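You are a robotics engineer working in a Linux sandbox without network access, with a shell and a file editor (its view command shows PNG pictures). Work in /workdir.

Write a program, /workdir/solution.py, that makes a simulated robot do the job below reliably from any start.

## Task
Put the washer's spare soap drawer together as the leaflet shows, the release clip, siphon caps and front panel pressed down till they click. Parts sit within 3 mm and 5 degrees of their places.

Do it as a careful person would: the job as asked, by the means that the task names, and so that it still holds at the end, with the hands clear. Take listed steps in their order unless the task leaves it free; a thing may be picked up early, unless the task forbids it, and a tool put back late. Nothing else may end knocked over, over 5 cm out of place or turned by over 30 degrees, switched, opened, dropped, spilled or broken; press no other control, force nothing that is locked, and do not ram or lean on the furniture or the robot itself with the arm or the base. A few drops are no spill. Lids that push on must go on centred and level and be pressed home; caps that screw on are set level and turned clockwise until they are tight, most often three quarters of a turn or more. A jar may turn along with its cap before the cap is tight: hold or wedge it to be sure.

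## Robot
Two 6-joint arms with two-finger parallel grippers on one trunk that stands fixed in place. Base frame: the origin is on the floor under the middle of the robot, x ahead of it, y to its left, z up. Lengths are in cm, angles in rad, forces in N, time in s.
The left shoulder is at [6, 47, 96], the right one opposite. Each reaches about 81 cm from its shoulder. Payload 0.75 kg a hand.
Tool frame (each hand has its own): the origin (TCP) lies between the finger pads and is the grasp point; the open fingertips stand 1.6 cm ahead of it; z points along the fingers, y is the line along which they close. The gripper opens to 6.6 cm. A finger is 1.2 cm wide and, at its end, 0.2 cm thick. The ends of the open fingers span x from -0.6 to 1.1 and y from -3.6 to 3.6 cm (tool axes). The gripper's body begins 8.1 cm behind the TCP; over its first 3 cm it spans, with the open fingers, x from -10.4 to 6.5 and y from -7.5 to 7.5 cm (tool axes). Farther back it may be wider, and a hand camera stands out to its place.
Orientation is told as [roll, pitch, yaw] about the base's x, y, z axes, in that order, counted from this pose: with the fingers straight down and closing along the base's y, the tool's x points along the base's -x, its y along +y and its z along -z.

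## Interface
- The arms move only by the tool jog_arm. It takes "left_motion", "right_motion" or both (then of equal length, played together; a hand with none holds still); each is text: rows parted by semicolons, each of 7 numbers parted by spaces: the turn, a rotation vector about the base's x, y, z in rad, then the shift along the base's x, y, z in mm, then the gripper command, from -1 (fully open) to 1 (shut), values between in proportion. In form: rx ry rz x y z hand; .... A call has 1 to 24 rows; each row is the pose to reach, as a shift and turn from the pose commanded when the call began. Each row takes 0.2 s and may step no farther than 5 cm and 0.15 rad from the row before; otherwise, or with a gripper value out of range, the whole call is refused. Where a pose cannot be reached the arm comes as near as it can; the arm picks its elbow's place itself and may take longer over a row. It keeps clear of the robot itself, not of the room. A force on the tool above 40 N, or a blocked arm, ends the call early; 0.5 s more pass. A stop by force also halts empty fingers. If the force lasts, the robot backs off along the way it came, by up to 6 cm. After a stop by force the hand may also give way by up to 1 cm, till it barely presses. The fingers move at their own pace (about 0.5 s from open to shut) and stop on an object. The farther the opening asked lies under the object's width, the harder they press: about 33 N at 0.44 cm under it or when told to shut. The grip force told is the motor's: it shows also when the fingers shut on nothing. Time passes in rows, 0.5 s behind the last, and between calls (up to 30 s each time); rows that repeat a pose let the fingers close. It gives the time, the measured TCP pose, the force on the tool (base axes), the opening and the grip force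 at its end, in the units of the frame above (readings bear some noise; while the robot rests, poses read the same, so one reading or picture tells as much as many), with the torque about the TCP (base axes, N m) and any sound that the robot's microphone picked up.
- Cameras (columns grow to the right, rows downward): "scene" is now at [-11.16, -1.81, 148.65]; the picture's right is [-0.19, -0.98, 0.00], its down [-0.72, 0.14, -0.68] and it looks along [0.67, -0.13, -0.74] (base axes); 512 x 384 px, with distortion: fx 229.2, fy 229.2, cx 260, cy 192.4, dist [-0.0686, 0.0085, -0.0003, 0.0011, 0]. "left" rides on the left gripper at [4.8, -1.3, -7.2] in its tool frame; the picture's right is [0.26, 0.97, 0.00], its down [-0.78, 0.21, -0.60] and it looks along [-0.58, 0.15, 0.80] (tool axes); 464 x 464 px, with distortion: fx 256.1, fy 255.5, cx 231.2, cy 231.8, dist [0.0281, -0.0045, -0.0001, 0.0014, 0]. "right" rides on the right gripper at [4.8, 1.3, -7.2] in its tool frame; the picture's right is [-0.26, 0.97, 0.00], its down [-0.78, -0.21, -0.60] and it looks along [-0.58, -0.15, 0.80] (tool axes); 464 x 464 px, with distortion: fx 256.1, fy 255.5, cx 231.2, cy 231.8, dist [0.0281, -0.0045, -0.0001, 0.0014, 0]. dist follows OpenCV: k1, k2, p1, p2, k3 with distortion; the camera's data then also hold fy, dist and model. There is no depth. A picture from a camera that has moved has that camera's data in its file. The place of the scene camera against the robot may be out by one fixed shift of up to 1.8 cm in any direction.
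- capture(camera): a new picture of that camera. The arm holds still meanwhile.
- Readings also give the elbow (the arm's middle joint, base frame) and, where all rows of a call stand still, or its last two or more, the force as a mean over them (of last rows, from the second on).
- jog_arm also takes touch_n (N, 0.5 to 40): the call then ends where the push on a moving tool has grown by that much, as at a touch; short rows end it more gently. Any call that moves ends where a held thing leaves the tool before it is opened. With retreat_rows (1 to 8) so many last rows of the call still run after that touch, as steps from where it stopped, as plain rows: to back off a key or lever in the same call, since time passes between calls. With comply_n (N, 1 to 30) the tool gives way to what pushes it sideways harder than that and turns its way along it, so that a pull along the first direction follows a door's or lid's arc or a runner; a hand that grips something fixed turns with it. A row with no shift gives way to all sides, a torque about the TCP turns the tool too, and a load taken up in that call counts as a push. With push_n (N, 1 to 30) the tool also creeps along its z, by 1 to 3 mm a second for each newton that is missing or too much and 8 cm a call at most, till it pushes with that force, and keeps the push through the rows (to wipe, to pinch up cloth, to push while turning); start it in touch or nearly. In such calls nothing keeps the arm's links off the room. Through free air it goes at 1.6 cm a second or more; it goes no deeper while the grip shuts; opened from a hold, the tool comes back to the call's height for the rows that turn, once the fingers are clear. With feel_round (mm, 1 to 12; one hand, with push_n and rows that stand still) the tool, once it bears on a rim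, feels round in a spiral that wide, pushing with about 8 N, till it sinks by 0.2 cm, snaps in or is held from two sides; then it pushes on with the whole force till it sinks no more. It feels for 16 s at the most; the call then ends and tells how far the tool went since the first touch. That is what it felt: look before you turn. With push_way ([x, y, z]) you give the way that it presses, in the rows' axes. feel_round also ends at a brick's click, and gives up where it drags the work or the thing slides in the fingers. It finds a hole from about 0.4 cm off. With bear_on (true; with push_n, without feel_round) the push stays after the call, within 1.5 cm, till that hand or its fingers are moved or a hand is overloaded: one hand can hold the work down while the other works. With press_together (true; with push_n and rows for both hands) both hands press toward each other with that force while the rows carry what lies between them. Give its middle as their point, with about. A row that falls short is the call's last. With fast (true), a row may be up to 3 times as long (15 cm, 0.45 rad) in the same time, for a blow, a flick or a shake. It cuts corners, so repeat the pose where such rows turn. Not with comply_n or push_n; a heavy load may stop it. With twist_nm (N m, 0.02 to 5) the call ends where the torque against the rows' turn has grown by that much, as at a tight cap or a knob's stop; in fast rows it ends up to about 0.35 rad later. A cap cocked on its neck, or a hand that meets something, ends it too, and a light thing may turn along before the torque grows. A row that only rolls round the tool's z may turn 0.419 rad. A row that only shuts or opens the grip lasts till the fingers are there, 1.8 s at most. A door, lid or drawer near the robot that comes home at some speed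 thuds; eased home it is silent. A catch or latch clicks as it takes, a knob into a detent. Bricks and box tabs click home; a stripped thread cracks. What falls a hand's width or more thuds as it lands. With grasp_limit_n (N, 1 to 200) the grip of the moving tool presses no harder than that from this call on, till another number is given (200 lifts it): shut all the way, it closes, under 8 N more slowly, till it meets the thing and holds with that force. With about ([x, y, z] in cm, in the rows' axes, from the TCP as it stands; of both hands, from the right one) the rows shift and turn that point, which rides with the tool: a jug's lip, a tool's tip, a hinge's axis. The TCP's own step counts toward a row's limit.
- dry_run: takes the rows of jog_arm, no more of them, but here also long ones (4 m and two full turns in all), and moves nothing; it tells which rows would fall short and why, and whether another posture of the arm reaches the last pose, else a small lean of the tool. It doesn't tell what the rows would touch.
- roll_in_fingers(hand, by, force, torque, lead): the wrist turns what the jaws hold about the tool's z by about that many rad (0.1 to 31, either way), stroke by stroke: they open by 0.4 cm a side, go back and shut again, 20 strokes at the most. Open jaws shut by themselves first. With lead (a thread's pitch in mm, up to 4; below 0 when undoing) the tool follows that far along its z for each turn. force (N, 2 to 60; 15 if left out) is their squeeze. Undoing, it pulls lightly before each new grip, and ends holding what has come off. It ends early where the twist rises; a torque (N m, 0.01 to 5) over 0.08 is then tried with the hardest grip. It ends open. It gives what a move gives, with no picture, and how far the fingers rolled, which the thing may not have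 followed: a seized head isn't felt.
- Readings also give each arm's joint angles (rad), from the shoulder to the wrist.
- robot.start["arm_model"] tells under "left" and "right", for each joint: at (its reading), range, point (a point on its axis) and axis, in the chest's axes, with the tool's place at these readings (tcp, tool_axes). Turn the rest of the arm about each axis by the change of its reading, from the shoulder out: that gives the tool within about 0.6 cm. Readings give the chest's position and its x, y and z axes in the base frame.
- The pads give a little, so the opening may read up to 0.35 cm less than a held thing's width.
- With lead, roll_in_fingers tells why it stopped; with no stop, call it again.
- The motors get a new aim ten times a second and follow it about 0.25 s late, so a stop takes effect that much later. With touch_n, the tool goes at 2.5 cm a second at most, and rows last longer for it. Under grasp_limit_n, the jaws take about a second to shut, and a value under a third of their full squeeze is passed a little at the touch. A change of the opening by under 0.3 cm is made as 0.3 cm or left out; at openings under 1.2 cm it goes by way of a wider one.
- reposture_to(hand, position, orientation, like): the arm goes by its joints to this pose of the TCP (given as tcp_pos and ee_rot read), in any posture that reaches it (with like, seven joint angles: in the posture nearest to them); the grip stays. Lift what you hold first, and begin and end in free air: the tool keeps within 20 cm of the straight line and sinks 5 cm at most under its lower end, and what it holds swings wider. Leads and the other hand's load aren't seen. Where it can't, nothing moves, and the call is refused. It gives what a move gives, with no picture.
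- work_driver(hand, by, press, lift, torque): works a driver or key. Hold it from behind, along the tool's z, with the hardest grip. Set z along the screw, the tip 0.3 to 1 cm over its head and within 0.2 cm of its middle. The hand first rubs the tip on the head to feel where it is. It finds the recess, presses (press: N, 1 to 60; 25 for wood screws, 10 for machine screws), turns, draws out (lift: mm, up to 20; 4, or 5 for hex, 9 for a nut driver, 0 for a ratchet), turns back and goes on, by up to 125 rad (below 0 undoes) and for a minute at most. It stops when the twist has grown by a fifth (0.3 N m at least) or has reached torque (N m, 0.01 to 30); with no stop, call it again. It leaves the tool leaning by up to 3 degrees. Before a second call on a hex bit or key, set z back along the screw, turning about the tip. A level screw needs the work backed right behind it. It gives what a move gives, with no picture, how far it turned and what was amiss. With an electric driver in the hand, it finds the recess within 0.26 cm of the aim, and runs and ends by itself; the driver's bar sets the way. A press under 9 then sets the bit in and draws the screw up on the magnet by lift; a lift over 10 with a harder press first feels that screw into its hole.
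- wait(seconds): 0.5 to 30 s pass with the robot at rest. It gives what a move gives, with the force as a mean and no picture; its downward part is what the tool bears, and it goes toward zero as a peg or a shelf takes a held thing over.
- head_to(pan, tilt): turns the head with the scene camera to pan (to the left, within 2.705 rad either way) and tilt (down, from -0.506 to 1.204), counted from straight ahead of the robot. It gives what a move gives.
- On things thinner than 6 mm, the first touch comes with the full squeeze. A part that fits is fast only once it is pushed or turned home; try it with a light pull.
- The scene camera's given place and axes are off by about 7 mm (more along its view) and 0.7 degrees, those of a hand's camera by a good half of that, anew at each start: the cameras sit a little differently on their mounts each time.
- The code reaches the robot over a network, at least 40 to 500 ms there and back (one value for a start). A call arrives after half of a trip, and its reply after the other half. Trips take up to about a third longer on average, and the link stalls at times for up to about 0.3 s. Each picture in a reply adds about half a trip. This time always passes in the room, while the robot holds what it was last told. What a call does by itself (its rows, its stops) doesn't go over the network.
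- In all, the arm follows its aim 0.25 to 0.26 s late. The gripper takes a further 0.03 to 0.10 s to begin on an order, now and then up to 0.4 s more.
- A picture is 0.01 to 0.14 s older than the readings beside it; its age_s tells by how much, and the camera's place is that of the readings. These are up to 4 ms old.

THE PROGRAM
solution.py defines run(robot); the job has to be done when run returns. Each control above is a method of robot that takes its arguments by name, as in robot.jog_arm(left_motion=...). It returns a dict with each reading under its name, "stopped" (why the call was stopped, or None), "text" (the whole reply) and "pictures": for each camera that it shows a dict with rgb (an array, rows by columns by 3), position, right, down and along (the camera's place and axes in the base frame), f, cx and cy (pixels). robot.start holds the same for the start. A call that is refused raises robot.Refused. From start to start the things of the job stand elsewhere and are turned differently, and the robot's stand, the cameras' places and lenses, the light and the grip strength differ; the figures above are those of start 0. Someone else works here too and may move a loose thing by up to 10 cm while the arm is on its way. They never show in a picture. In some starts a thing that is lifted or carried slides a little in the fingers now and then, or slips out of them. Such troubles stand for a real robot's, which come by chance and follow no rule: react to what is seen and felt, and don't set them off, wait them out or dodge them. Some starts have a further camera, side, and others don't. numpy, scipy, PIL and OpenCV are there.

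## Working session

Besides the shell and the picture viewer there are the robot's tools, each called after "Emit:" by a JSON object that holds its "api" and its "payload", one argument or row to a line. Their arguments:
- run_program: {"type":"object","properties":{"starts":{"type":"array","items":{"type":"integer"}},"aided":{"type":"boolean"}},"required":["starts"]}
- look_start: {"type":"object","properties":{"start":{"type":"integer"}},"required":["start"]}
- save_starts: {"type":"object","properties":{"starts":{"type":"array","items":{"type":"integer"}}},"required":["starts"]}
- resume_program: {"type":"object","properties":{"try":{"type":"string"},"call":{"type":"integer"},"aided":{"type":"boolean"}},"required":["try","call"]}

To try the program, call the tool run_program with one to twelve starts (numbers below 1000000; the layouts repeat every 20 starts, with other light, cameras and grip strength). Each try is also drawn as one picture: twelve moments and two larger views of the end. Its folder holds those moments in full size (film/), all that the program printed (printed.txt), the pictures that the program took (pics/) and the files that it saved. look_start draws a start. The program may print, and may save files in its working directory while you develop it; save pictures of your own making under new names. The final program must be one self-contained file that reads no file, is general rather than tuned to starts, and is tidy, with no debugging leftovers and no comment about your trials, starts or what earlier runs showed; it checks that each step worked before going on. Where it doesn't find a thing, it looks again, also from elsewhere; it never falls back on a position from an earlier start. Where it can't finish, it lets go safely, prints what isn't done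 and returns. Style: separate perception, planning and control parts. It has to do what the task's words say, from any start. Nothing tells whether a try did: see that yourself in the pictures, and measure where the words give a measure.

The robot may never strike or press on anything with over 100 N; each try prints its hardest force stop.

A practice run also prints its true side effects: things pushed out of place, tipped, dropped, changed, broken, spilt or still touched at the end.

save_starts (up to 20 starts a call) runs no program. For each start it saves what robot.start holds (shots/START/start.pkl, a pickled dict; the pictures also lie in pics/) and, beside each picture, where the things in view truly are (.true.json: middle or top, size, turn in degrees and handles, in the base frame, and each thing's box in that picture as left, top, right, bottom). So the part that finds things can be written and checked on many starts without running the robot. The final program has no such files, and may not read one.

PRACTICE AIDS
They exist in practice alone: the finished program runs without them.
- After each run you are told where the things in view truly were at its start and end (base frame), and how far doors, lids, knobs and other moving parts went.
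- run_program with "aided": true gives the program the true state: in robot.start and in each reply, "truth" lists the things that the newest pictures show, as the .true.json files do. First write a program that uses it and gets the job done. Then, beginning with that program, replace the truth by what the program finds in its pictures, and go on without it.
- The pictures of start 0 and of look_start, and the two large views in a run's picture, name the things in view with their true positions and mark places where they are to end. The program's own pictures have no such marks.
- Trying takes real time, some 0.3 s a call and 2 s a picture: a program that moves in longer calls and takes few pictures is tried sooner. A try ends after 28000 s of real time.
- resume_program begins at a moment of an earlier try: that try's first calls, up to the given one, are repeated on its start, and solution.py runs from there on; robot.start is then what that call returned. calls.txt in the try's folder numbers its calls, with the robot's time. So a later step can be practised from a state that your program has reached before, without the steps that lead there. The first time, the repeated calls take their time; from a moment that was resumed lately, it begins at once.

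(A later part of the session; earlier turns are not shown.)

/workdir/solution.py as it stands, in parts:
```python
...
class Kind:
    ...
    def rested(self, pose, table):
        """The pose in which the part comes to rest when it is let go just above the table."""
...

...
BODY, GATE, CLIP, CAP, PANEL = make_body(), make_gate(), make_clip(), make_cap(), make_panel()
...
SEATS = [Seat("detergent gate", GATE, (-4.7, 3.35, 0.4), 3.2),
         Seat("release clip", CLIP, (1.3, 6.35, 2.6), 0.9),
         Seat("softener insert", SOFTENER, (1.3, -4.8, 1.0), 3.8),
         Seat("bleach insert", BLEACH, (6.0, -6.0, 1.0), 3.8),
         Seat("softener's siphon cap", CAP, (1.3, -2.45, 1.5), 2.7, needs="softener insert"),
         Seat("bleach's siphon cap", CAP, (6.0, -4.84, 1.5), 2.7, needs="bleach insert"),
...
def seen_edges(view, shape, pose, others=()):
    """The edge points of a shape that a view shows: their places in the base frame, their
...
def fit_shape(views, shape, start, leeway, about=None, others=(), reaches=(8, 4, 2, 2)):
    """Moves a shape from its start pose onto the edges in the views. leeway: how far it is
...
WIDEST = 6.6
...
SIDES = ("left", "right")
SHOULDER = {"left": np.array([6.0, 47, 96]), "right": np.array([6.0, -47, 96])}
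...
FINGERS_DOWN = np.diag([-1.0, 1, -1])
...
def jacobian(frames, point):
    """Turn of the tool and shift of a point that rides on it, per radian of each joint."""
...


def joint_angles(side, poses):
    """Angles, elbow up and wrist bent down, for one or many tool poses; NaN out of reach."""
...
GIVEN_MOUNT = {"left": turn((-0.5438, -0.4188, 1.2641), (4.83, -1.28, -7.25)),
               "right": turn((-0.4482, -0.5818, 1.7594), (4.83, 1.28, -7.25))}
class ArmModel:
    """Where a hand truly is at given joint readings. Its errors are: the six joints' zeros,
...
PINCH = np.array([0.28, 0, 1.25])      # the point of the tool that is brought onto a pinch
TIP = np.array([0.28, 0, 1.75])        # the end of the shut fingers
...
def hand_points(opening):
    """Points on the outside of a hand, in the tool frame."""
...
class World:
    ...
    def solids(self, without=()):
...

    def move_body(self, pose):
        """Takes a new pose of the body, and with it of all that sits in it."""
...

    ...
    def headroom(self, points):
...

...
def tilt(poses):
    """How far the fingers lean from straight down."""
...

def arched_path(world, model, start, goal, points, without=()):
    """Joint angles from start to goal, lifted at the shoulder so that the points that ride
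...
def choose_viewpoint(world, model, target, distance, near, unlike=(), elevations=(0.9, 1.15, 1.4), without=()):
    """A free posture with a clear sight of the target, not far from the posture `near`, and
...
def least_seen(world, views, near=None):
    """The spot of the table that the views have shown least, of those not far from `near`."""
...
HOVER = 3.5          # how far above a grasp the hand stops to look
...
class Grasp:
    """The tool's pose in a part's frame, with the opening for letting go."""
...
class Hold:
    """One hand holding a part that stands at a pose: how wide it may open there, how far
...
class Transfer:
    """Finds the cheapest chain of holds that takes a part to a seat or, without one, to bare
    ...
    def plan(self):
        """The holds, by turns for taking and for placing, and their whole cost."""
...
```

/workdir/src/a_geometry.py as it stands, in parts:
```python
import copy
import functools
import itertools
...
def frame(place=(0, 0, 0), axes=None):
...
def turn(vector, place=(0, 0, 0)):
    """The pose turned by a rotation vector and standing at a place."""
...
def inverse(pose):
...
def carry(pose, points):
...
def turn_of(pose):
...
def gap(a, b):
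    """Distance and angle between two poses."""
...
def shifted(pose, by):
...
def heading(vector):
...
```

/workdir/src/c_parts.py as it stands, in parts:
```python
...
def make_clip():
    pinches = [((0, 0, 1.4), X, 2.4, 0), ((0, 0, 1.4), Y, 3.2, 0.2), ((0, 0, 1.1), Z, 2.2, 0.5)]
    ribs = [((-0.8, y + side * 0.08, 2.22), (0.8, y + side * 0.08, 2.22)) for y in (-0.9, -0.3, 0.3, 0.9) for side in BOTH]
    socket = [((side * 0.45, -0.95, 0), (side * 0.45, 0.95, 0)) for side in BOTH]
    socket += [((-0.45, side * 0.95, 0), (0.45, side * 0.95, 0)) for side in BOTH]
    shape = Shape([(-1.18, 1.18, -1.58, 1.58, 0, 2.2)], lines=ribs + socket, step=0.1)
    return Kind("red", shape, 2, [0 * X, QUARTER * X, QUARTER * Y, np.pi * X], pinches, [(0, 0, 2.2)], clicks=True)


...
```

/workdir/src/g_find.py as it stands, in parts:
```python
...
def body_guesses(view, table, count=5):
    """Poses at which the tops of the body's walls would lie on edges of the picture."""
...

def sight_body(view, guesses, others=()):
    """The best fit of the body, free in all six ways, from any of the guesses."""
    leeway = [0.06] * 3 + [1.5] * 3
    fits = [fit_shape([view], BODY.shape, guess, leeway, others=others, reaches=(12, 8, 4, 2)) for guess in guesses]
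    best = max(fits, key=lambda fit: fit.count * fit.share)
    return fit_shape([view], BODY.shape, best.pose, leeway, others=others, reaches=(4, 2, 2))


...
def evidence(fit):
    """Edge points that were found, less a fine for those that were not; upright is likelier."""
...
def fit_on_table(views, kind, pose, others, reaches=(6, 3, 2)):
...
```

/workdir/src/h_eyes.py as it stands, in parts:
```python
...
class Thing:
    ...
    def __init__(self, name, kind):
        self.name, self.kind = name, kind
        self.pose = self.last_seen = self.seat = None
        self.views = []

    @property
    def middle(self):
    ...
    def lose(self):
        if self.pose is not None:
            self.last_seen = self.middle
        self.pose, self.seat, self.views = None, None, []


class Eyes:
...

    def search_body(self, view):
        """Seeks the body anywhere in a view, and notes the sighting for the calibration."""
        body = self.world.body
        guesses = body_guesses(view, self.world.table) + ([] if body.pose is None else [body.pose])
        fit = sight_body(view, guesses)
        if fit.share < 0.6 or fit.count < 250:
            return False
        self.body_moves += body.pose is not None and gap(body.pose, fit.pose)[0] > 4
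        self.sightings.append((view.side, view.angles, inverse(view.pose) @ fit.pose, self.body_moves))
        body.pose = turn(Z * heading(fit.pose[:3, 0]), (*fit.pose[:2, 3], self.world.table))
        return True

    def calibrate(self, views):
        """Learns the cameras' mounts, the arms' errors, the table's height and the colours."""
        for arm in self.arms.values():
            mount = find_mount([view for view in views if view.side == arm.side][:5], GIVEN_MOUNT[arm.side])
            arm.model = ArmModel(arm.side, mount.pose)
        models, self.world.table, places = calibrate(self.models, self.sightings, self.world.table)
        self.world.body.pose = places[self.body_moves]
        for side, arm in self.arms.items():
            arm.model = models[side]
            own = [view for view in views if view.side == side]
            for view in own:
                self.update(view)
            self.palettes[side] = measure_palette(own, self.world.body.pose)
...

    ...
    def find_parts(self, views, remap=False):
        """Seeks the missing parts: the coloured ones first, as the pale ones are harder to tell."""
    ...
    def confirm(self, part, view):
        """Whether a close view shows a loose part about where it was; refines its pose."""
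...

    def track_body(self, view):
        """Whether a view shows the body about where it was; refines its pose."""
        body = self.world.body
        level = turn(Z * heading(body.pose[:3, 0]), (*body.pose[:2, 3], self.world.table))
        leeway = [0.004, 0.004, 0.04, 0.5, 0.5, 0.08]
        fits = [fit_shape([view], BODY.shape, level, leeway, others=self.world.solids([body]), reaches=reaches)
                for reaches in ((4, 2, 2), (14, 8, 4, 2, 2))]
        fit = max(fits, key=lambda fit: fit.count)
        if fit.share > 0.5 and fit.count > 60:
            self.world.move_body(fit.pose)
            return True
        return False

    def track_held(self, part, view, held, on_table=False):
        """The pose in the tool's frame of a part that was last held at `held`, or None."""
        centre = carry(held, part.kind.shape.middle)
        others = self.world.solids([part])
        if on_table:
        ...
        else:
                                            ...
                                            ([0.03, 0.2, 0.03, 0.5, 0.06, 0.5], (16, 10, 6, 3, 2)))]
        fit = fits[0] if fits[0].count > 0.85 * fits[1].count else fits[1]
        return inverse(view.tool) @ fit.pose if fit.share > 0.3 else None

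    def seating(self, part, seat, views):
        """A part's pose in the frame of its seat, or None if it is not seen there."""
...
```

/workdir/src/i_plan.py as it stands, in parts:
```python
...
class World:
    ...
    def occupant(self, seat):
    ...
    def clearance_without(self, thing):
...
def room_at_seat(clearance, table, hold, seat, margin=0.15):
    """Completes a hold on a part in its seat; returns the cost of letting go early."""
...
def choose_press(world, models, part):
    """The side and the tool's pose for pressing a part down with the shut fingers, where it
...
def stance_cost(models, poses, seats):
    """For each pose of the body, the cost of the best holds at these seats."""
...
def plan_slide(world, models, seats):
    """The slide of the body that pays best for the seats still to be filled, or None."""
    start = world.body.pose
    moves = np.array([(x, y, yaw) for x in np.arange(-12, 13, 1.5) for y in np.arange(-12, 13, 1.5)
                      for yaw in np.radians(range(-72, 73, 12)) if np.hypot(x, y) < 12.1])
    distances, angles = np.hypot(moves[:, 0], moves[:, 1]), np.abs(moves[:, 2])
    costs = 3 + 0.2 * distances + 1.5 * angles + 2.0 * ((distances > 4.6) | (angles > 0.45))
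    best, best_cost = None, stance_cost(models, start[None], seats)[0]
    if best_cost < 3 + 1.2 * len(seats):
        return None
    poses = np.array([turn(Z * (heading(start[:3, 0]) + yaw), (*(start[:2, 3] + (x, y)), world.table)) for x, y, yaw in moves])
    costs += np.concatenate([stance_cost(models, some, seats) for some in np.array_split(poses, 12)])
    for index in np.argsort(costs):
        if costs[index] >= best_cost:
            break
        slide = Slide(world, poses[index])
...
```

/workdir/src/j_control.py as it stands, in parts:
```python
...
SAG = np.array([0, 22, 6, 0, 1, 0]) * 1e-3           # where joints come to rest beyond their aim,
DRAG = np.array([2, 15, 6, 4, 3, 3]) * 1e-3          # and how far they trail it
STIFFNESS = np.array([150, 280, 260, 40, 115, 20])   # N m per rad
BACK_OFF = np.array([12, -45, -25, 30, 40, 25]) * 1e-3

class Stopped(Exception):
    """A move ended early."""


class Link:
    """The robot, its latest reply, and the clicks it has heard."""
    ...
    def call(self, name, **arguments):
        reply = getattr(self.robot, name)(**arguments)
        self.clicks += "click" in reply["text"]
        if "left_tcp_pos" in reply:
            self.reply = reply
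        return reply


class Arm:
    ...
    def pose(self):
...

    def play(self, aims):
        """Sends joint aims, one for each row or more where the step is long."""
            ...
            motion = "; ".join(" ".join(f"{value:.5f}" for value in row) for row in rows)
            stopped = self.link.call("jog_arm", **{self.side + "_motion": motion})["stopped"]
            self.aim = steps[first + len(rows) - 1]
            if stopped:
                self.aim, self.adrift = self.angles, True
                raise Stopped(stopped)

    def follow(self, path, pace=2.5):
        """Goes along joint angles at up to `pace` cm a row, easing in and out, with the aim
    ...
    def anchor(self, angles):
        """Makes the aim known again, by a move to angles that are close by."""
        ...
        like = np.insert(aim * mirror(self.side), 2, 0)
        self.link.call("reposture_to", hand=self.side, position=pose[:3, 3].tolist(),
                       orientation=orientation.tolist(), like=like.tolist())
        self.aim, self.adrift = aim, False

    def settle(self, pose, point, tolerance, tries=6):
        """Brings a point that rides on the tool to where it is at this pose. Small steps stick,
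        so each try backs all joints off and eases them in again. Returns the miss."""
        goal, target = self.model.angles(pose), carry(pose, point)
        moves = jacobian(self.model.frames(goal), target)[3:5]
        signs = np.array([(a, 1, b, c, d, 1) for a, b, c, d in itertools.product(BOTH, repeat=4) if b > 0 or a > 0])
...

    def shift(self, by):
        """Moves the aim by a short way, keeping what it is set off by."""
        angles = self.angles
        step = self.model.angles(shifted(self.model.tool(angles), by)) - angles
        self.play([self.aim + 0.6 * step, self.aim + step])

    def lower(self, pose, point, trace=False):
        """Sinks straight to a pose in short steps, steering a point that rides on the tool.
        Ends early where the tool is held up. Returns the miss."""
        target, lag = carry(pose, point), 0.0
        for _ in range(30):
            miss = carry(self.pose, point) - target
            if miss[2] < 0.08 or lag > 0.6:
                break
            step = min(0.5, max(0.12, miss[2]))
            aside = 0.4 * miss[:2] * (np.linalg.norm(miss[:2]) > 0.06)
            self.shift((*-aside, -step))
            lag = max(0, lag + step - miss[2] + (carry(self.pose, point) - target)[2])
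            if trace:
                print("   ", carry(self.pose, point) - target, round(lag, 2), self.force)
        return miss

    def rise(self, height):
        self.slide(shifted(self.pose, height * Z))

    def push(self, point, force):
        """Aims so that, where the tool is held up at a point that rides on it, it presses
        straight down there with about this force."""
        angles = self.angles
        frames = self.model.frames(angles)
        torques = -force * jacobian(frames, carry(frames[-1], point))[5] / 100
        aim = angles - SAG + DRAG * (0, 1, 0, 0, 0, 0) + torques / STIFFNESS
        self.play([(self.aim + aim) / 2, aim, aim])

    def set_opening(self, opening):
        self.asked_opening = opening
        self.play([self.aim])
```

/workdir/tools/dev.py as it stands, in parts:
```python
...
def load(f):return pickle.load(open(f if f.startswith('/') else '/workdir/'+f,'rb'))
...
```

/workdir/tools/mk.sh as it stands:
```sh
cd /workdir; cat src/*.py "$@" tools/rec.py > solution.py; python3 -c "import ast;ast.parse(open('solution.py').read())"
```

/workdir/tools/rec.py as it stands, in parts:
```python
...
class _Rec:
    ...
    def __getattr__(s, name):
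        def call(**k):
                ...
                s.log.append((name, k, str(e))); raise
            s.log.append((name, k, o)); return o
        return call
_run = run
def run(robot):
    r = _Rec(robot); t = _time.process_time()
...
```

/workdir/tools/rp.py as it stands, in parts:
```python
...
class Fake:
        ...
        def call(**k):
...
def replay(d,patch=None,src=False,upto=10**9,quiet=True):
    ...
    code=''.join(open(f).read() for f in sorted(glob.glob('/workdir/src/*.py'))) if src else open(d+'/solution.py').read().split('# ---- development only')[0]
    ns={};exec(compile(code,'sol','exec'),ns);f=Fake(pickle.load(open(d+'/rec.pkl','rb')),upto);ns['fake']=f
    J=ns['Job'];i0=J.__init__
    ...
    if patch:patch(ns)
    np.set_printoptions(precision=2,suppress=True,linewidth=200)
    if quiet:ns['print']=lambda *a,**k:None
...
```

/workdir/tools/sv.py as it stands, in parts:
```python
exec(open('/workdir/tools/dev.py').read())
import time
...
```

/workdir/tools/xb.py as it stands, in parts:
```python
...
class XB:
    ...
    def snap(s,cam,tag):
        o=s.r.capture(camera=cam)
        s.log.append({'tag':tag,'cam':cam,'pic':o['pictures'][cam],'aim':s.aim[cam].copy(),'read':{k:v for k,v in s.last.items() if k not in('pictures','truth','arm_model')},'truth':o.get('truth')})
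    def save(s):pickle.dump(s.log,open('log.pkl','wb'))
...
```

```bash
cd /workdir && export OMP_NUM_THREADS=1 && python3 - <<'E'
import pickle
S=pickle.load(open('shots/0/start.pkl','rb'))
print([j['range'] for j in S['arm_model']['left']['joints']] if 'joints' in S['arm_model']['left'] else S['arm_model']['left'])
def sub(f,a,b):
    s=open(f).read(); assert s.count(a)==1,(f,a,s.count(a)); open(f,'w').write(s.replace(a,b))
sub('src/c_parts.py',"pinches = [((0, 0, 1.4), X, 2.4, 0), ((0, 0, 1.4), Y, 3.2, 0.2), ((0, 0, 1.1), Z, 2.2, 0.5)]",
"""pinches = [((0, 0, 1.4), X, 2.4, 0), ((0, 0, 1.4), Y, 3.2, 0.2), ((0, 0, 1.9), X, 2.4, 0.7), ((0, 0, 1.9), Y, 3.2, 0.9),
               ((0, 0, 1.1), Z, 2.2, 0.5)]""")
f='src/i_plan.py'
s=open(f).read()
i=s.index('    start = world.body.pose\n    moves');j=s.index('    for index in np.argsort(costs):\n        if costs[index] >= best_cost')
s=s[:i]+'''    start = world.body.pose
    best, best_cost = None, stance_cost(models, start[None], seats)[0]
    if best_cost < 3 + len(seats):
        return None
    yaws, xs, ys = np.meshgrid(np.radians(range(-72, 73, 12)), *[np.arange(-12, 13, 1.5)] * 2, indexing="ij")
    poses = np.array([turn(Z * (heading(start[:3, 0]) + yaw), (*(start[:2, 3] + (x, y)), world.table))
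                      for yaw, x, y in zip(yaws.flat, xs.flat, ys.flat)])
    costs = np.reshape([stance_cost(models, some, seats) for some in np.split(poses, len(yaws))], yaws.shape)
    near_miss = ndimage.maximum_filter(costs, footprint=[[(0, 1, 0), (1, 1, 1), (0, 1, 0)]])
    distances, angles = np.hypot(xs, ys), np.abs(yaws)
    costs += 0.15 * (near_miss - costs) + 2 + 0.15 * distances + angles + 2.0 * ((distances > 4.6) | (angles > 0.45))
    costs = costs.ravel()
'''+s[j:]
open(f,'w').write(s)
E
(timeout 550 python3 tools/plansim.py 1 4 7 8 9 10 > /tmp/p1.txt 2>&1 &  timeout 550 python3 tools/plansim.py 11 13 15 17 18 19 > /tmp/p2.txt 2>&1; wait); cat /tmp/p1.txt /tmp/p2.txt
```

```text
{'at': [0.92555, 0.3831, 0.0, 1.32645, -0.00087, 1.4481, 0.91996], 'range': [[-3.05433, 3.05433], [-1.81514, 1.22173], [0.0, 0.0], [0.03491, 3.10669], [-3.05433, 3.05433], [-1.8326, 2.19911], [-3.05433, 3.05433]], 'point': [[6.0, 47.0, -4.81], [6.0, 47.0, 0.0], [6.0, 47.0, 0.0], [16.06, 33.63, 25.6], [27.98, 17.8, 22.83], [33.93, 9.89, 21.45], [33.84, 10.03, 10.98]], 'axis': [[0.0, 0.0, -1.0], [0.799, 0.6013, 0.0], [0.0, 0.0, 0.0], [0.799, 0.6013, 0.0], [-0.5955, 0.7913, 0.1383], [0.7991, 0.6012, 0.0008], [0.009, -0.0133, 0.9999]], 'slides': [False, False, False, False, False, False, False], 'tcp': [33.76, 10.15, 1.48], 'tool_axes': [[-1.0, 0.0049, 0.0082], [0.005, 0.9999, 0.0133], [-0.0082, 0.0133, -0.9999]]}
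1 [ 0.   0.1  1.3 30.   0.3  1.   1.8] SLIDE [0.  4.5] -12 [] [l10 w0.3 d0.0] 10s
   dete 0.0[l0 l0 w1.4 d0.0]0s; rele 2.7[r20 r20 l0 l0 w2.4 d0.0]0s; soft 1.3[l20 l20 w4.3 d0.5]0s; blea 2.8[l30 l30 w0.3 d0.5]0s; soft 3.9[r30 r60 l10 l10 w1.8 d0.0]0s; blea 4.4[r30 r60 l30 l30 w1.8 d0.0]1s; fron 4.9[l45 l50 l20 l20 w1.4 d0.0]1s; 
4 [0.1 0.1 1.3 1.8 0.6 0.4 1.8] 0s
   dete 1.0[l30 l30 w1.4 d0.0]0s; rele 0.5[r10 r10 w3.2 d0.0]0s; soft 3.8[l0 l0 l30 l30 w4.3 d0.5]0s; blea 5.9[r0 r0 l30 l30 w4.3 d1.75]1s; soft 0.7[r20 r20 w1.8 d0.0]0s; blea 6.9[r0 r0 r30 r60 r40 r40 w1.8 d0.0]5s; fron 4.6[r0 r0 r40 r40 w1.4 d0.0]0s; 
7 [0.4 2.7 0.3 1.1 0.3 0.1 0. ] 0s
   dete 0.6[l20 l20 w1.4 d0.0]0s; rele 10.7[r30 r30 l0 l0 l40 l40 w2.4 d0.0]2s; soft 0.5[l10 l10 w4.3 d0.25]0s; blea 1.1[r10 r10 w4.3 d1.5]1s; soft 0.4[r20 r20 w1.8 d0.0]0s; blea 5.1[r0 r0 r30 r60 w1.8 d0.0]3s; fron 0.1[r10 r10 w1.4 d0.0]0s; 
8 [30.  30.   0.9  1.6  0.6  0.3  0.1] SLIDE [-12.    4.5] 0 ['front panel'] [l20 w0.3 d0.0][r5 r5 w1.95 d0.0] 10s
   dete 0.3[l0 l0 w3.2 d0.0]0s; rele 6.3[r10 r10 l20 l20 w2.4 d0.0]0s; soft 0.3[l0 l0 w4.3 d0.25]0s; blea 1.2[r10 r10 w4.3 d1.5]1s; soft 0.4[r20 r20 w1.8 d0.0]0s; blea 0.1[r10 r10 w1.8 d0.0]0s; fron 4.7[r45 r50 r20 r20 w1.4 d0.0]1s; 
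9 [30.   0.6  0.2  1.   0.1  0.   0. ] SLIDE [-1.5  1.5] 0 [] [l10 w0.3 d0.0] 7s
   dete 0.7[l20 l20 w3.2 d0.0]0s; rele 1.4[r30 r30 w3.2 d0.0]0s; soft 1.1[l0 l0 w4.3 d0.25]0s; blea 1.3[l10 l10 w4.3 d1.5]0s; soft 1.1[l30 l30 w1.8 d0.0]0s; blea 1.5[r30 r30 w1.8 d0.0]0s; fron 0.0[l0 l0 w1.4 d0.0]0s; 
10 [ 1.9 30.   0.6  1.1  0.3  0.1  0.1] SLIDE [-1.5 -3. ] 12 ['siphon cap'] [r20 w0.3 d0.0][r0 r0 w1.8 d0.0] 10s
   dete 1.1[l30 l30 w1.4 d0.0]0s; rele 4.3[r20 r20 r30 r30 w2.4 d0.0]0s; soft 3.7[l10 l10 r10 r10 w4.3 d0.25]1s; blea 1.0[r0 r0 w4.3 d1.5]0s; soft 0.1[r10 r10 w1.8 d0.0]0s; blea 0.0[r0 r0 w1.8 d0.0]0s; fron 0.1[r10 r10 w1.4 d0.0]0s; 
11 [1.9 0.5 0.6 1.1 0.3 0.1 0.1] 3s
   dete 4.9[l0 l0 r40 r40 w1.4 d0.0]0s; rele 3.6[r10 r10 r20 r20 w3.2 d0.0]0s; soft 0.9[l20 l20 w4.3 d0.5]0s; blea 3.3[r40 r40 w4.3 d1.75]1s; soft 1.1[r30 r30 w1.8 d0.0]0s; blea 0.8[r30 r30 w1.8 d0.0]0s; fron 0.8[l10 l10 w1.4 d0.0]0s; 
13 [0.4 1.9 0.3 1.1 0.3 0.1 0. ] 0s
   dete 0.5[l20 l20 w1.4 d0.0]0s; rele 8.0[r10 r10 l40 l40 w2.4 d0.0]1s; soft 2.2[l0 l0 w0.3 d1.5]1s; blea 1.4[r10 r10 w4.3 d1.5]1s; soft 0.4[r20 r20 w1.8 d0.0]0s; blea 0.1[r10 r10 w1.8 d0.0]0s; fron 0.1[l0 l0 w1.4 d0.0]0s; 
15 [0.  0.1 0.2 1.  0.  0.  0. ] 0s
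   dete 0.0[l0 l0 w1.4 d0.0]0s; rele inf[]0s; soft 0.4[l10 l10 w4.3 d0.25]0s; blea 1.6[l20 l20 w4.3 d1.5]0s; soft 0.1[l10 l10 w1.8 d0.0]0s; blea 6.2[l30 l30 r30 r60 w1.8 d0.0]2s; fron 7.3[l5 l5 l45 l50 l0 l0 w1.4 d0.0]2s; 
17 [30.   1.5  0.2  1.   0.2  0.   0. ] SLIDE [-3.  0.] -12 [] [r10 w0.3 d0.0] 7s
   dete 3.8[l10 l10 r30 r30 w1.4 d0.0]0s; rele 1.0[r20 r20 w3.2 d0.0]0s; soft 1.2[l20 l20 w4.3 d0.5]0s; blea 1.1[r0 r0 w4.3 d1.5]1s; soft 0.1[r10 r10 w1.8 d0.0]0s; blea 0.0[r0 r0 w1.8 d0.0]0s; fron 5.8[r45 r50 r0 r0 w1.4 d0.0]1s; 
18 [30.  30.   1.1  1.4  0.6  0.3  0.2] SLIDE [-3.  -1.5] -24 [] [l20 w0.3 d0.0] 7s
   dete 4.6[l0 l0 r40 r40 w1.4 d0.0]0s; rele 1.3[r30 r30 w3.2 d0.0]0s; soft 1.5[l10 l10 w4.3 d0.25]0s; blea 1.9[r10 r10 w4.3 d1.5]1s; soft 0.5[r20 r20 w1.8 d0.0]0s; blea 0.1[r10 r10 w1.8 d0.0]0s; fron 7.1[l5 l5 l45 l50 l0 l0 w1.4 d0.0]1s; 
19 [0.  0.  1.  2.7 0.3 0.7 0.3] 0s
   dete 0.0[l0 l0 w1.4 d0.0]0s; rele 4.2[r20 r20 l30 l30 w2.4 d0.0]1s; soft 1.2[l20 l20 w4.3 d0.5]0s; blea 5.8[r0 r0 l30 l30 w0.3 d0.5]0s; soft 0.9[l30 l30 w1.8 d0.0]0s; blea 5.2[r0 r0 r30 r60 w1.8 d0.0]2s; fron 6.2[l45 l50 r20 r20 w1.4 d0.0]1s; 
```

```bash
cd /workdir && python3 - <<'E'
def sub(f,a,b):
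    s=open(f).read(); assert s.count(a)==1,(f,a,s.count(a)); open(f,'w').write(s.replace(a,b))
f='src/j_control.py'
sub(f,'''        reply = getattr(self.robot, name)(**arguments)
        self.clicks += "click" in reply["text"]
''','''        try:
            reply = getattr(self.robot, name)(**arguments)
        except self.robot.Refused as refusal:
            raise Stopped(str(refusal)) from None
        self.clicks += any(sound in str(reply.get("heard")) for sound in ("snap", "click"))
''')
sub(f,'"""A move ended early."""','"""A move ended early, or was refused."""')
sub(f,'''            stopped = self.link.call("jog_arm", **{self.side + "_motion": motion})["stopped"]
            self.aim = steps[first + len(rows) - 1]
            if stopped:
                self.aim, self.adrift = self.angles, True
                raise Stopped(stopped)
''','''            reply = self.link.call("jog_arm", **{self.side + "_motion": motion})
            self.aim = steps[first + len(rows) - 1]
            self.adrift |= "out of reach" in reply["text"]
            if reply["stopped"]:
                self.aim, self.adrift = self.angles, True
                raise Stopped(reply["stopped"])
''')
sub(f,'''        self.link.call("reposture_to", hand=self.side, position=pose[:3, 3].tolist(),
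                       orientation=orientation.tolist(), like=like.tolist())
        self.aim, self.adrift = aim, False
''','''        with contextlib.suppress(Stopped):
            self.link.call("reposture_to", hand=self.side, position=pose[:3, 3].tolist(),
                           orientation=orientation.tolist(), like=like.tolist())
            self.aim, self.adrift = aim, False
''')
sub(f,'''        goal, target = self.model.angles(pose), carry(pose, point)
''','''        goal, target = self.reach(pose), carry(pose, point)
''')
sub(f,'''    def play(self, aims):''','''    def reach(self, pose):
        angles = self.model.angles(pose)
        if not np.isfinite(angles).all():
            raise Stopped("a pose lies out of the arm's reach")
        return angles

    def play(self, aims):''')
s=open(f).read()
i=s.index('    def shift(self, by)')
s=s[:i]+'''    def shift(self, by):
        """Moves the aim by a short way, keeping what it is set off by."""
        step = self.reach(shifted(self.pose, by)) - self.angles
        self.play([self.aim + 0.6 * step, self.aim + step])

    def lower(self, pose, point):
        """Sinks straight to a pose in short steps, steering a point that rides on the tool.
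        Ends early where the tool is held up. Returns the miss."""
        target, lag = carry(pose, point), 0.0
        for _ in range(30):
            miss = carry(self.pose, point) - target
            if miss[2] < 0.08 or lag > 0.55:
                break
            step = np.clip(miss[2], 0.12, 0.5)
            aside = 0.4 * miss[:2] * (np.linalg.norm(miss[:2]) > 0.06)
            self.shift((*-aside, -step))
            lag = max(0, lag + step - miss[2] + (carry(self.pose, point) - target)[2])
            TRACE("   ", carry(self.pose, point) - target, round(lag, 2), self.force)
        return miss

    def rise(self, height):
        self.slide(shifted(self.pose, height * Z))

    def press(self, point, forces):
        """Presses straight down at a point that rides on the tool, with each force in turn till
        something clicks, and eases off. The joints are aimed past where they stand by as much
        as they give under that force. Returns whether a click was heard."""
        frames = self.model.frames(self.angles)
        give = -jacobian(frames, carry(frames[-1], point))[5] / 100 / STIFFNESS
        rest, clicks = self.angles - SAG + DRAG * (0, 1, 0, 0, 0, 0), self.link.clicks
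        with contextlib.suppress(Stopped):
            for force in forces:
                aim = np.minimum(rest + force * give, JOINT_ENDS)
                self.play([(self.aim + aim) / 2, aim, aim])
                TRACE("  press", force, carry(self.pose, point) - carry(frames[-1] @ self.model.wrist, point), self.force, aim[1].round(3))
                if self.link.clicks > clicks:
                    break
        self.relax()
        return self.link.clicks > clicks

    def relax(self):
        """Aims at where the arm stands, so that it bears on nothing."""
        aim = self.angles - SAG + DRAG * (0, 0.3, 0, 0, 0, 0)
        self.play([(self.aim + aim) / 2, aim])

    def set_opening(self, opening):
        self.asked_opening = opening
        self.play([self.aim])
'''
s=s.replace('''BACK_OFF = ''','''JOINT_ENDS = np.array([3.04, 1.21, 3.09, 3.04, 2.19, 3.04])
BACK_OFF = ''')
open(f,'w').write(s)
sub('src/a_geometry.py','import copy\n','import contextlib\nimport copy\n')

f='src/h_eyes.py'
sub(f,'''        self.views = []

    @property''','''        self.views, self.clicked = [], False

    @property''')
sub(f,'''self.pose, self.seat, self.views = None, None, []''','''self.pose, self.seat, self.views, self.clicked = None, None, [], False''')
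sub(f,'''    def search_body(self, view):
        """Seeks the body anywhere in a view, and notes the sighting for the calibration."""
        body = self.world.body
        guesses = body_guesses(view, self.world.table) + ([] if body.pose is None else [body.pose])
        fit = sight_body(view, guesses)
        if fit.share < 0.6 or fit.count < 250:
            return False
        self.body_moves += body.pose is not None and gap(body.pose, fit.pose)[0] > 4
        self.sightings.append((view.side, view.angles, inverse(view.pose) @ fit.pose, self.body_moves))
        body.pose = turn(Z * heading(fit.pose[:3, 0]), (*fit.pose[:2, 3], self.world.table))
        return True
''','''    def level(self, pose):
        return turn(Z * heading(pose[:3, 0]), (*pose[:2, 3], self.world.table))

    def sight_body(self, view):
        known = self.world.body.pose
        return fit_body(view, body_guesses(view, self.world.table) + ([] if known is None else [known]))

    def note_body(self, view):
        """Seeks the empty body anywhere in a view, and notes the sighting for the calibration."""
        body, fit = self.world.body, self.sight_body(view)
        if fit.share > 0.6 and fit.count > 250:
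            self.body_moves += body.pose is not None and gap(body.pose, fit.pose)[0] > 4
            self.sightings.append((view.side, view.angles, inverse(view.pose) @ fit.pose, self.body_moves))
            body.pose = self.level(fit.pose)

    def find_body(self, view):
        """Seeks the body, with what sits in it, anywhere in a view."""
        before, fit = self.world.body.pose, self.sight_body(view)
        if fit.count > 150:
            self.world.move_body(self.level(fit.pose))
            if not self.track_body(view, 150):
                self.world.move_body(before)
''')
sub(f,'''        self.world.body.pose = places[self.body_moves]
''','''        self.world.body.pose, self.world.body_in_doubt = places[self.body_moves], False
''')
sub(f,'''    def track_body(self, view):
        """Whether a view shows the body about where it was; refines its pose."""
        body = self.world.body
        level = turn(Z * heading(body.pose[:3, 0]), (*body.pose[:2, 3], self.world.table))
        leeway = [0.004, 0.004, 0.04, 0.5, 0.5, 0.08]
        fits = [fit_shape([view], BODY.shape, level, leeway, others=self.world.solids([body]), reaches=reaches)
                for reaches in ((4, 2, 2), (14, 8, 4, 2, 2))]
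        fit = max(fits, key=lambda fit: fit.count)
        if fit.share > 0.5 and fit.count > 60:
            self.world.move_body(fit.pose)
            return True
        return False
''','''    def track_body(self, view, least=60):
        """Whether a view shows the body about where it was; refines its pose."""
        world = self.world
        leeway = [0.004, 0.004, 0.04, 0.5, 0.5, 0.08]
        fits = [fit_shape([view], BODY.shape, self.level(world.body.pose), leeway, others=world.solids([world.body]),
                          reaches=reaches) for reaches in ((4, 2, 2), (14, 8, 4, 2, 2))]
        fit = max(fits, key=lambda fit: fit.count)
        TRACE("  body", round(fit.share, 2), round(fit.count), (fit.pose - world.body.pose)[:3, 3])
        world.body_in_doubt = fit.share < 0.5 or fit.count < least
        if not world.body_in_doubt:
            world.move_body(fit.pose)
        return not world.body_in_doubt

    def review(self, view, spare=None):
        """Gives up the poses of things that a view ought to show well, and does not."""
        world = self.world
        for thing in [world.body] + world.loose:
            others = world.solids([thing])
            shown = len(seen_edges(view, thing.kind.shape, thing.pose, others)[0])
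            if thing is spare or shown < 0.25 * len(thing.kind.shape.points) or np.linalg.norm(thing.middle - view.pose[:3, 3]) > 26:
                continue
            if thing is world.body:
                self.track_body(view)
            elif fit_on_table([view], thing.kind, thing.pose, others, (8, 4, 2)).share < 0.22:
                TRACE("review lost", thing.name)
                thing.lose()
''')
s=open(f).read()
i=s.index('    def seating(')
s=s[:i]+'''    def seating(self, part, views):
        """A part's pose in the frame of its seat, or None if it is not seen there."""
        home = self.world.home(part.seat)
        leeway = [0.03, 0.03, 0.03, 0.12, 0.12, 0.2]
        fits = [fit_shape(views, part.kind.shape, shifted(home, lift * Z), leeway, others=self.world.solids([part]),
                          reaches=(4, 3, 2)) for lift in np.arange(0, part.seat.guided + 0.3, 0.3)]
        fit = max(fits, key=evidence)
        TRACE("  seating", [(round((fit.pose - home)[2, 3], 2), round(fit.share, 2), round(fit.count)) for fit in (fits[0], fit)])
        if evidence(fits[0]) > 0.9 * evidence(fit):
            fit = fits[0]
        return inverse(home) @ fit.pose if fit.share > 0.35 else None
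'''
s=s.replace('''        fit = fits[0] if fits[0].count > 0.85 * fits[1].count else fits[1]
''','''        fit = fits[0] if fits[0].count > 0.85 * fits[1].count else fits[1]
        TRACE("  held", round(fit.share, 2), round(fit.count), (inverse(view.tool @ held) @ fit.pose)[:3, 3], turn_of(inverse(view.tool @ held) @ fit.pose) * 57.3)
''').replace('''        centre = carry(held, part.kind.shape.middle)
''','')
open(f,'w').write(s)
sub('src/g_find.py','def sight_body(view, guesses, others=()):','def fit_body(view, guesses):')
s=open('src/g_find.py').read().replace("leeway, others=others, reaches=(12, 8, 4, 2))","leeway, reaches=(12, 8, 4, 2))").replace("best.pose, leeway, others=others, reaches=(4, 2, 2))","best.pose, leeway, reaches=(4, 2, 2))")
open('src/g_find.py','w').write(s)
E
cat > src/k_job.py <<'E'


# ======================================================================================
# The job
# ======================================================================================

OUTWARD = {"left": 1, "right": -1}
FIRM, GENTLE = (14, 24, 34, 44, 56), (6,)           # forces for parts that click, and for the others


class Setback(Exception):
    """A step did not go as planned; the things are looked at anew."""


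class Job:
    def __init__(self, robot):
        self.link, self.world = Link(robot), World()
        self.arms = {side: Arm(self.link, side, ArmModel(side, GIVEN_MOUNT[side])) for side in SIDES}
        self.eyes = Eyes(self.link, self.arms, self.world)
        self.busy = set(SIDES)              # the arms that are not parked
        self.arm = self.arms["left"]        # the arm that moved last
        self.load = self.grip = None        # the part in its hand, and the grasp that it has on it
        self.shunned = []                   # the sides and grasps that have failed

    @property
    def held(self):
        """The load's pose in the tool's frame."""
        return inverse(self.grip.pose)

    # ---- getting about

    def travel(self, arm, goal, parking=False):
        """Takes a hand, with what it holds, over everything to the goal's joint angles."""
        if not parking:
            for side in self.busy - {arm.side}:
                self.park(self.arms[side])
            self.busy.add(arm.side)
        self.arm = arm
        points = hand_points(round(max(arm.opening, arm.asked_opening), 1))
        if self.load:
            points = np.concatenate([points, carry(self.held, self.load.kind.skin)])
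        path = arched_path(self.world, arm.model, arm.angles, goal, points, [self.load])
        if path is None:
            raise Setback("there is no free way")
        arm.follow(path, 2.5 if self.load else 3.5)
        if arm.adrift:
            arm.anchor(goal)

    def park(self, arm):
        self.travel(arm, joint_angles(arm.side, frame((26, 38 * OUTWARD[arm.side], 103), FINGERS_DOWN)), parking=True)
        self.busy.discard(arm.side)

    def look_at(self, target, distance, unlike=(), arms=None, **options):
        """A view of the target from the first arm that can give one, in a list; else an empty list."""
        nearest = sorted(self.arms.values(), key=lambda arm: np.linalg.norm(target - SHOULDER[arm.side]) - 10 * (arm is self.arm))
        for arm in [self.arm] if self.load else arms or nearest:
            goal = choose_viewpoint(self.world, arm.model, np.array(target, float), distance, arm.angles,
                                    [view.pose for view in unlike], **options)
            if goal is not None:
                arm.asked_opening = 0 if self.load else WIDEST
                self.travel(arm, goal)
                return [self.eyes.look(arm)]
        return []

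    # ---- finding things

    def survey(self):
        """Each hand looks at the body and round it from several sides."""
        world, views = self.world, []
        for side, arm in self.arms.items():
            own, out = [], OUTWARD[side]
            for x, y in ((46, 5 + 4 * out), (42, 20 * out), (50, -5 * out), (32, 0), (52, 28 * out)):
                if world.body.pose is None:
                    for view in self.look_at((x, y, world.table), 32, own, [arm]):
                        self.eyes.note_body(view)
                        own.append(view)
            if world.body.pose is None:
                raise Setback("the drawer's body is not to be seen")
            for number, (x, y, distance) in enumerate(((-4, 3, 30), (-14, 14, 26), (2, 16, 26), (-14, 2, 26), (0, 0, 22),
                                                       (-4, 8, 24), (-6, 0, 26), (-4, 6, 28), (-6, 4, 24), (-3, 3, 26))):
                if number < 6 or sum(sighting[0] == side for sighting in self.eyes.sightings) < 6:
                    for view in self.look_at(world.body.middle + (x, y * out, 0), distance, own, [arm]):
                        self.eyes.note_body(view)
                        own.append(view)
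            views += own
        self.eyes.calibrate(views)
        self.eyes.find_parts(views, remap=True)
        self.search_parts(views, remap=True)

    def search_body(self):
        world, views = self.world, []
        for x, y, distance in ((-3, 0, 27), (0, 0, 32), (-4, 9, 28), (-4, -9, 28), (-12, 0, 28), (3, 0, 24)):
            if world.body_in_doubt:
                for view in self.look_at(world.body.middle + (x, y, 0), distance, views):
                    self.eyes.find_body(view)
                    views.append(view)
                    SAY("body search", world.body_in_doubt, world.body.pose[:3, 3])
        if world.body_in_doubt:
            raise Setback("the drawer's body is not to be seen")

    def search_parts(self, views=(), remap=False):
        """Looks, each time where least has been seen, till all parts are found."""
        world, views = self.world, list(views)
        for _ in range(12):
            missing = [part for part in world.parts if part.pose is None]
            if not missing:
                return
            spot = least_seen(world, views, missing[0].last_seen)
            SAY("search", [part.name for part in missing], spot)
            views += self.look_at(spot, 22, views[-2:], elevations=(1.15, 1.4)) or self.look_at(spot, 26, views[-2:])
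            if len(views) > 2:
                self.eyes.find_parts(views, remap)

    # ---- taking and placing

    def close_on(self, thing, hold):
        """From above a hold, goes down and shuts the fingers on a thing."""
        arm = self.arm
        thing.pose = thing.pose @ hold.twin
        tool = thing.pose @ hold.grasp.pose
        arm.settle(shifted(tool, HOVER * Z), PINCH, 0.15)
        miss = arm.lower(tool, PINCH)
        if miss[2] < 0.5:
            arm.set_opening(0)
        SAY("  grasp", miss, "opening", arm.opening, hold.grasp.width)
        return miss[2] < 0.5 and abs(arm.opening - hold.grasp.width + 0.1) < 0.35

    def hover(self, hold):
        arm = self.arms[hold.side]
        arm.asked_opening = hold.opening
        self.travel(arm, arm.reach(shifted(hold.tool, HOVER * Z)))
        return self.eyes.look(arm)

    def pick(self, part, hold):
        view = self.hover(hold)
        there = self.eyes.confirm(part, view)
        self.eyes.review(view, part)
        if not there:
            part.lose()
            raise Setback(f"the {part.name} is no longer there")
        shift, angle = part.kind.gap(part.pose, hold.pose)
        if shift > 0.6 or angle > 0.15 or self.world.body_in_doubt:
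            raise Setback(f"things stand otherwise at the {part.name}")
        arm, held = self.arm, None
        if self.close_on(part, hold):
            held = self.eyes.track_held(part, self.eyes.look(arm), inverse(arm.pose) @ part.pose, on_table=True)
        if held is None:
            self.shunned.append((hold.side, hold.grasp))
            self.let_go(hold.opening, HOVER)
            part.lose()
            raise Setback(f"the {part.name} is not in the fingers")
        self.load, self.grip, part.views = part, Grasp(inverse(held), hold.grasp.width), []
        arm.rise(HOVER)

    def let_go(self, opening, rise):
        if self.load:
            self.load.pose, self.load = self.arm.pose @ self.held, None
        self.arm.set_opening(opening)
        self.arm.rise(rise)

    def look_at_load(self):
        view = self.eyes.look(self.arm)
        held = self.eyes.track_held(self.load, view, self.held)
        if held is None or self.arm.opening < self.grip.width - 0.5:
            raise Setback(f"the {self.load.name} is not seen in the fingers")
        self.grip, self.load.pose = Grasp(inverse(held), self.grip.width), view.tool @ held
        return view

    def set_down(self, hold):
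        arm, part = self.arm, self.load

        def tool(height):
            return shifted(hold.pose @ hold.twin, height * Z) @ self.grip.pose

        self.travel(arm, arm.reach(tool(HOVER)))
        self.eyes.review(self.look_at_load(), part)
        middle = carry(self.held, part.kind.shape.middle)
        arm.settle(tool(1.2), middle, 0.2)
        SAY("  down", arm.lower(tool(-0.1), middle))
        arm.relax()
        self.let_go(hold.opening, HOVER)
        part.pose = part.kind.rested(part.pose, self.world.table)

    def insert(self, seat, hold):
        """Lines the load up over its seat by eye, lowers it and presses it home."""
        arm, part, world = self.arm, self.load, self.world

        def tool(height):
            return shifted(world.home(seat) @ hold.twin, height * Z) @ self.grip.pose

        def look():
            if not self.eyes.track_body(self.look_at_load()):
                raise Setback("the drawer's body is no longer there")
            miss = (part.pose - world.home(seat))[:3, 3]
            SAY("  miss", miss, np.degrees(part.kind.gap(part.pose, world.home(seat))[1]).round(1))
            return miss

        self.travel(arm, arm.reach(tool(seat.guided + 2.5)))
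        look()
        for _ in range(3):
            for _ in range(4):
                arm.settle(tool(seat.guided + 0.45), self.held[:3, 3], 0.05)
                if np.linalg.norm(look()[:2]) < 0.08:
                    break
            hold = Hold(arm.side, self.grip, world.home(seat), hold.twin)
            if np.isinf(room_at_seat(world.clearance_without(part), world.table, hold, seat, margin=0.03)):
                raise Setback(f"the {part.name} sits askew in the fingers")
            arm.lower(tool(hold.drop + 0.15), self.held[:3, 3])
            if look()[2] < hold.drop + 0.5:
                break
            SAY("  blocked")
            arm.relax()
            arm.rise(seat.guided + 1 - (part.pose - world.home(seat))[2, 3])
        else:
            raise Setback(f"the {part.name} does not go in")
        if hold.drop:
            arm.relax()
        else:
            part.clicked = arm.press(self.held[:3, 3], FIRM if part.kind.clicks else GENTLE)
        part.seat = seat
        SAY("  clicked", part.clicked, "drop", hold.drop)
        self.let_go(self.grip.loose, max(HOVER, seat.guided + 1 - hold.drop))
        part.pose = world.home(seat)

    def move(self, part, holds, seat=None):
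        """Carries out the first two holds of a chain."""
        SAY(part.name, [(hold.side[0], round(57.3 * tilt(hold.tool)), hold.grasp.width) for hold in holds], "t", self.link.reply["time_s"])
        self.pick(part, holds[0])
        if seat and len(holds) == 2:
            self.insert(seat, holds[1])
        else:
            self.set_down(holds[1])

    def slide_body(self, slide):
        """Clears the way, or if it is clear draws the body over the table by one of its walls."""
        world = self.world
        SAY("slide", (slide.poses[-1] - slide.poses[0])[:2, 3], np.degrees(gap(slide.poses[-1], slide.poses[0])[1]).round())
        for part in slide.blockers[:1]:
            holds, _ = Transfer(world, self.eyes.models, part, keep_out=slide.distance, shunned=self.shunned).plan()
            if not holds:
                raise Setback(f"there is no room for the {part.name}")
            return self.move(part, holds)
        view = self.hover(slide.hold)
        if not self.eyes.track_body(view) or gap(world.body.pose, slide.poses[0])[0] > 0.6:
            raise Setback("the drawer's body stands otherwise")
        arm = self.arm
        try:
            if self.close_on(world.body, slide.hold):
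                grasp = inverse(world.body.pose) @ arm.pose
                arm.follow([arm.reach(pose @ grasp) for pose in slide.poses], 0.8)
                arm.relax()
                world.move_body(self.eyes.level(arm.pose @ inverse(grasp)))
        finally:
            world.body_in_doubt = True
            self.let_go(slide.hold.opening, HOVER)

    # ---- checking

    def check_seating(self, part):
        """Whether a part sits at home, seen from where the hand is and then from elsewhere."""
        world, views = self.world, []
        for attempt in range(3):
            middle = carry(world.home(part.seat), part.kind.shape.middle)
            new = self.look_at(middle + 2 * Z, 17, views, elevations=(0.7, 0.95), without=[part, world.body]) if attempt else [self.eyes.look(self.arm)]
            views += [view for view in new if self.eyes.track_body(view)]
            found = self.eyes.seating(part, views) if views else None
            if found is not None:
                part.pose = world.home(part.seat) @ found
                shift, angle = part.kind.gap(found, frame())
                SAY("  seating", found[:3, 3], round(np.degrees(angle), 1))
                if shift < 0.25 and angle < 0.06:
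                    return True
        if world.body_in_doubt:
            raise Setback("the drawer's body is no longer there")
        if found is None and not part.clicked:
            part.lose()
            raise Setback(f"the {part.name} is not in its seat")
        return part.clicked

    def press_home(self, part):
        """Presses a part down with the shut fingers."""
        choice = choose_press(self.world, self.eyes.models, part)
        if choice is None:
            return
        arm, before = self.arms[choice[0]], self.world.body.pose
        arm.asked_opening = 0
        self.travel(arm, arm.reach(shifted(choice[1], HOVER * Z)))
        self.eyes.track_body(self.eyes.look(arm))
        tool = self.world.body.pose @ inverse(before) @ choice[1]
        arm.settle(shifted(tool, 1.2 * Z), TIP, 0.08)
        SAY("  fingertip", arm.lower(shifted(tool, -(part.pose - self.world.home(part.seat))[2, 3] * Z), TIP))
        part.clicked |= arm.press(TIP, FIRM if part.kind.clicks else GENTLE)
        SAY("  clicked", part.clicked)
        arm.rise(HOVER)

    def secure(self, part):
        """Sees to it that a part in its seat is home. One that stays high is to be put in anew."""
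        for presses_left in (2, 1, 0):
            seated = self.check_seating(part)
            if seated and (part.clicked or not part.kind.clicks or not presses_left):
                return
            if presses_left:
                self.press_home(part)
        part.seat = None
        raise Setback(f"the {part.name} stays above its seat")

    # ---- the leaflet's steps

    def recover(self):
        """Gets the hand clear and empty after a setback."""
        arm, part, world = self.arm, self.load, self.world
        if part and arm.opening < self.grip.width - 0.5:
            part.pose, self.load = arm.pose @ self.held, None
            part.lose()
        if world.headroom(carry(arm.pose, hand_points(0))) < 8:
            arm.rise(5)
        self.search_body()
        if self.load:
            part.pose = arm.pose @ self.held
            holds, _ = Transfer(world, self.eyes.models, part, grip=(arm.side, self.grip)).plan()
            if not holds:
                raise Setback(f"there is no place for the {part.name}")
            self.set_down(holds[1])

    def advance(self, seat):
        """Does the next thing towards filling a seat."""
        world = self.world
        self.search_body()
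        self.search_parts()
        slide = plan_slide(world, self.eyes.models, [other for other in SEATS if not world.occupant(other)])
        if slide:
            return self.slide_body(slide)
        plans = [(part, *Transfer(world, self.eyes.models, part, seat, shunned=self.shunned).plan())
                 for part in world.loose if part.kind is seat.kind]
        if not plans:
            raise Setback(f"no {seat.name} is to be seen")
        part, holds, _ = min(plans, key=lambda plan: plan[2])
        if not holds:
            raise Setback(f"no hand gets at the {part.name}")
        self.move(part, holds, seat)

    def fill(self, seat):
        """Works at one of the leaflet's steps till its part is home. Returns whether it is."""
        setbacks, shaken = 0, False
        for _ in range(20):
            try:
                if shaken:
                    self.recover()
                    shaken = False
                if self.world.occupant(seat):
                    self.secure(self.world.occupant(seat))
                    return True
                self.advance(seat)
            except (Setback, Stopped) as trouble:
                print(f"{seat.name}: {trouble}")
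                setbacks, shaken = setbacks + 1, True
                if setbacks > 6:
                    break
        return False


def run(robot):
    job = Job(robot)
    job.survey()
    for seat in SEATS:
        if not job.fill(seat):
            print("NOT DONE", seat.name)
    for arm in job.arms.values():
        job.park(arm)
E
cat >> tools/rec.py <<'E'
_lines = []
def TRACE(*a):
    _lines.append(" ".join(str(x) for x in a))
def SAY(*a):
    TRACE(*a)
_print = print
def print(*a):
    TRACE("!!", *a); _print(*a)
_run2 = run
def run(robot):
    try:
        _run2(robot)
    finally:
        open("trace.txt", "w").write("\n".join(_lines))
E
python3 - <<'E'
s=open('/workdir/tools/rec.py').read()
s=s.replace('''            s.log.append((name, k, o)); return o''','''            s.log.append((name, k, o))
            if o.get("heard") or o.get("stopped") or "out of reach" in o["text"]: TRACE("#", len(s.log) - 1, name, o.get("heard"), o.get("stopped"), "out of reach" in o["text"])
            if name == "capture": TRACE("#", len(s.log) - 1, "pic")
            return o''')
open('/workdir/tools/rec.py','w').write(s)
s=open('/workdir/tools/rp.py').read()
s=s.replace("ns={};exec","ns={'TRACE':(lambda *a:None) if quiet else print,'SAY':(lambda *a:None) if quiet else print};exec")
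open('/workdir/tools/rp.py','w').write(s)
s=open('/workdir/tools/dev.py').read()
s=s.replace("np.set_printoptions","TRACE=SAY=lambda *a:None\nnp.set_printoptions",1)
open('/workdir/tools/dev.py','w').write(s)
E
sh tools/mk.sh && python3 -m pyflakes solution.py 2>/dev/null | head
```

```text
(no output)
```

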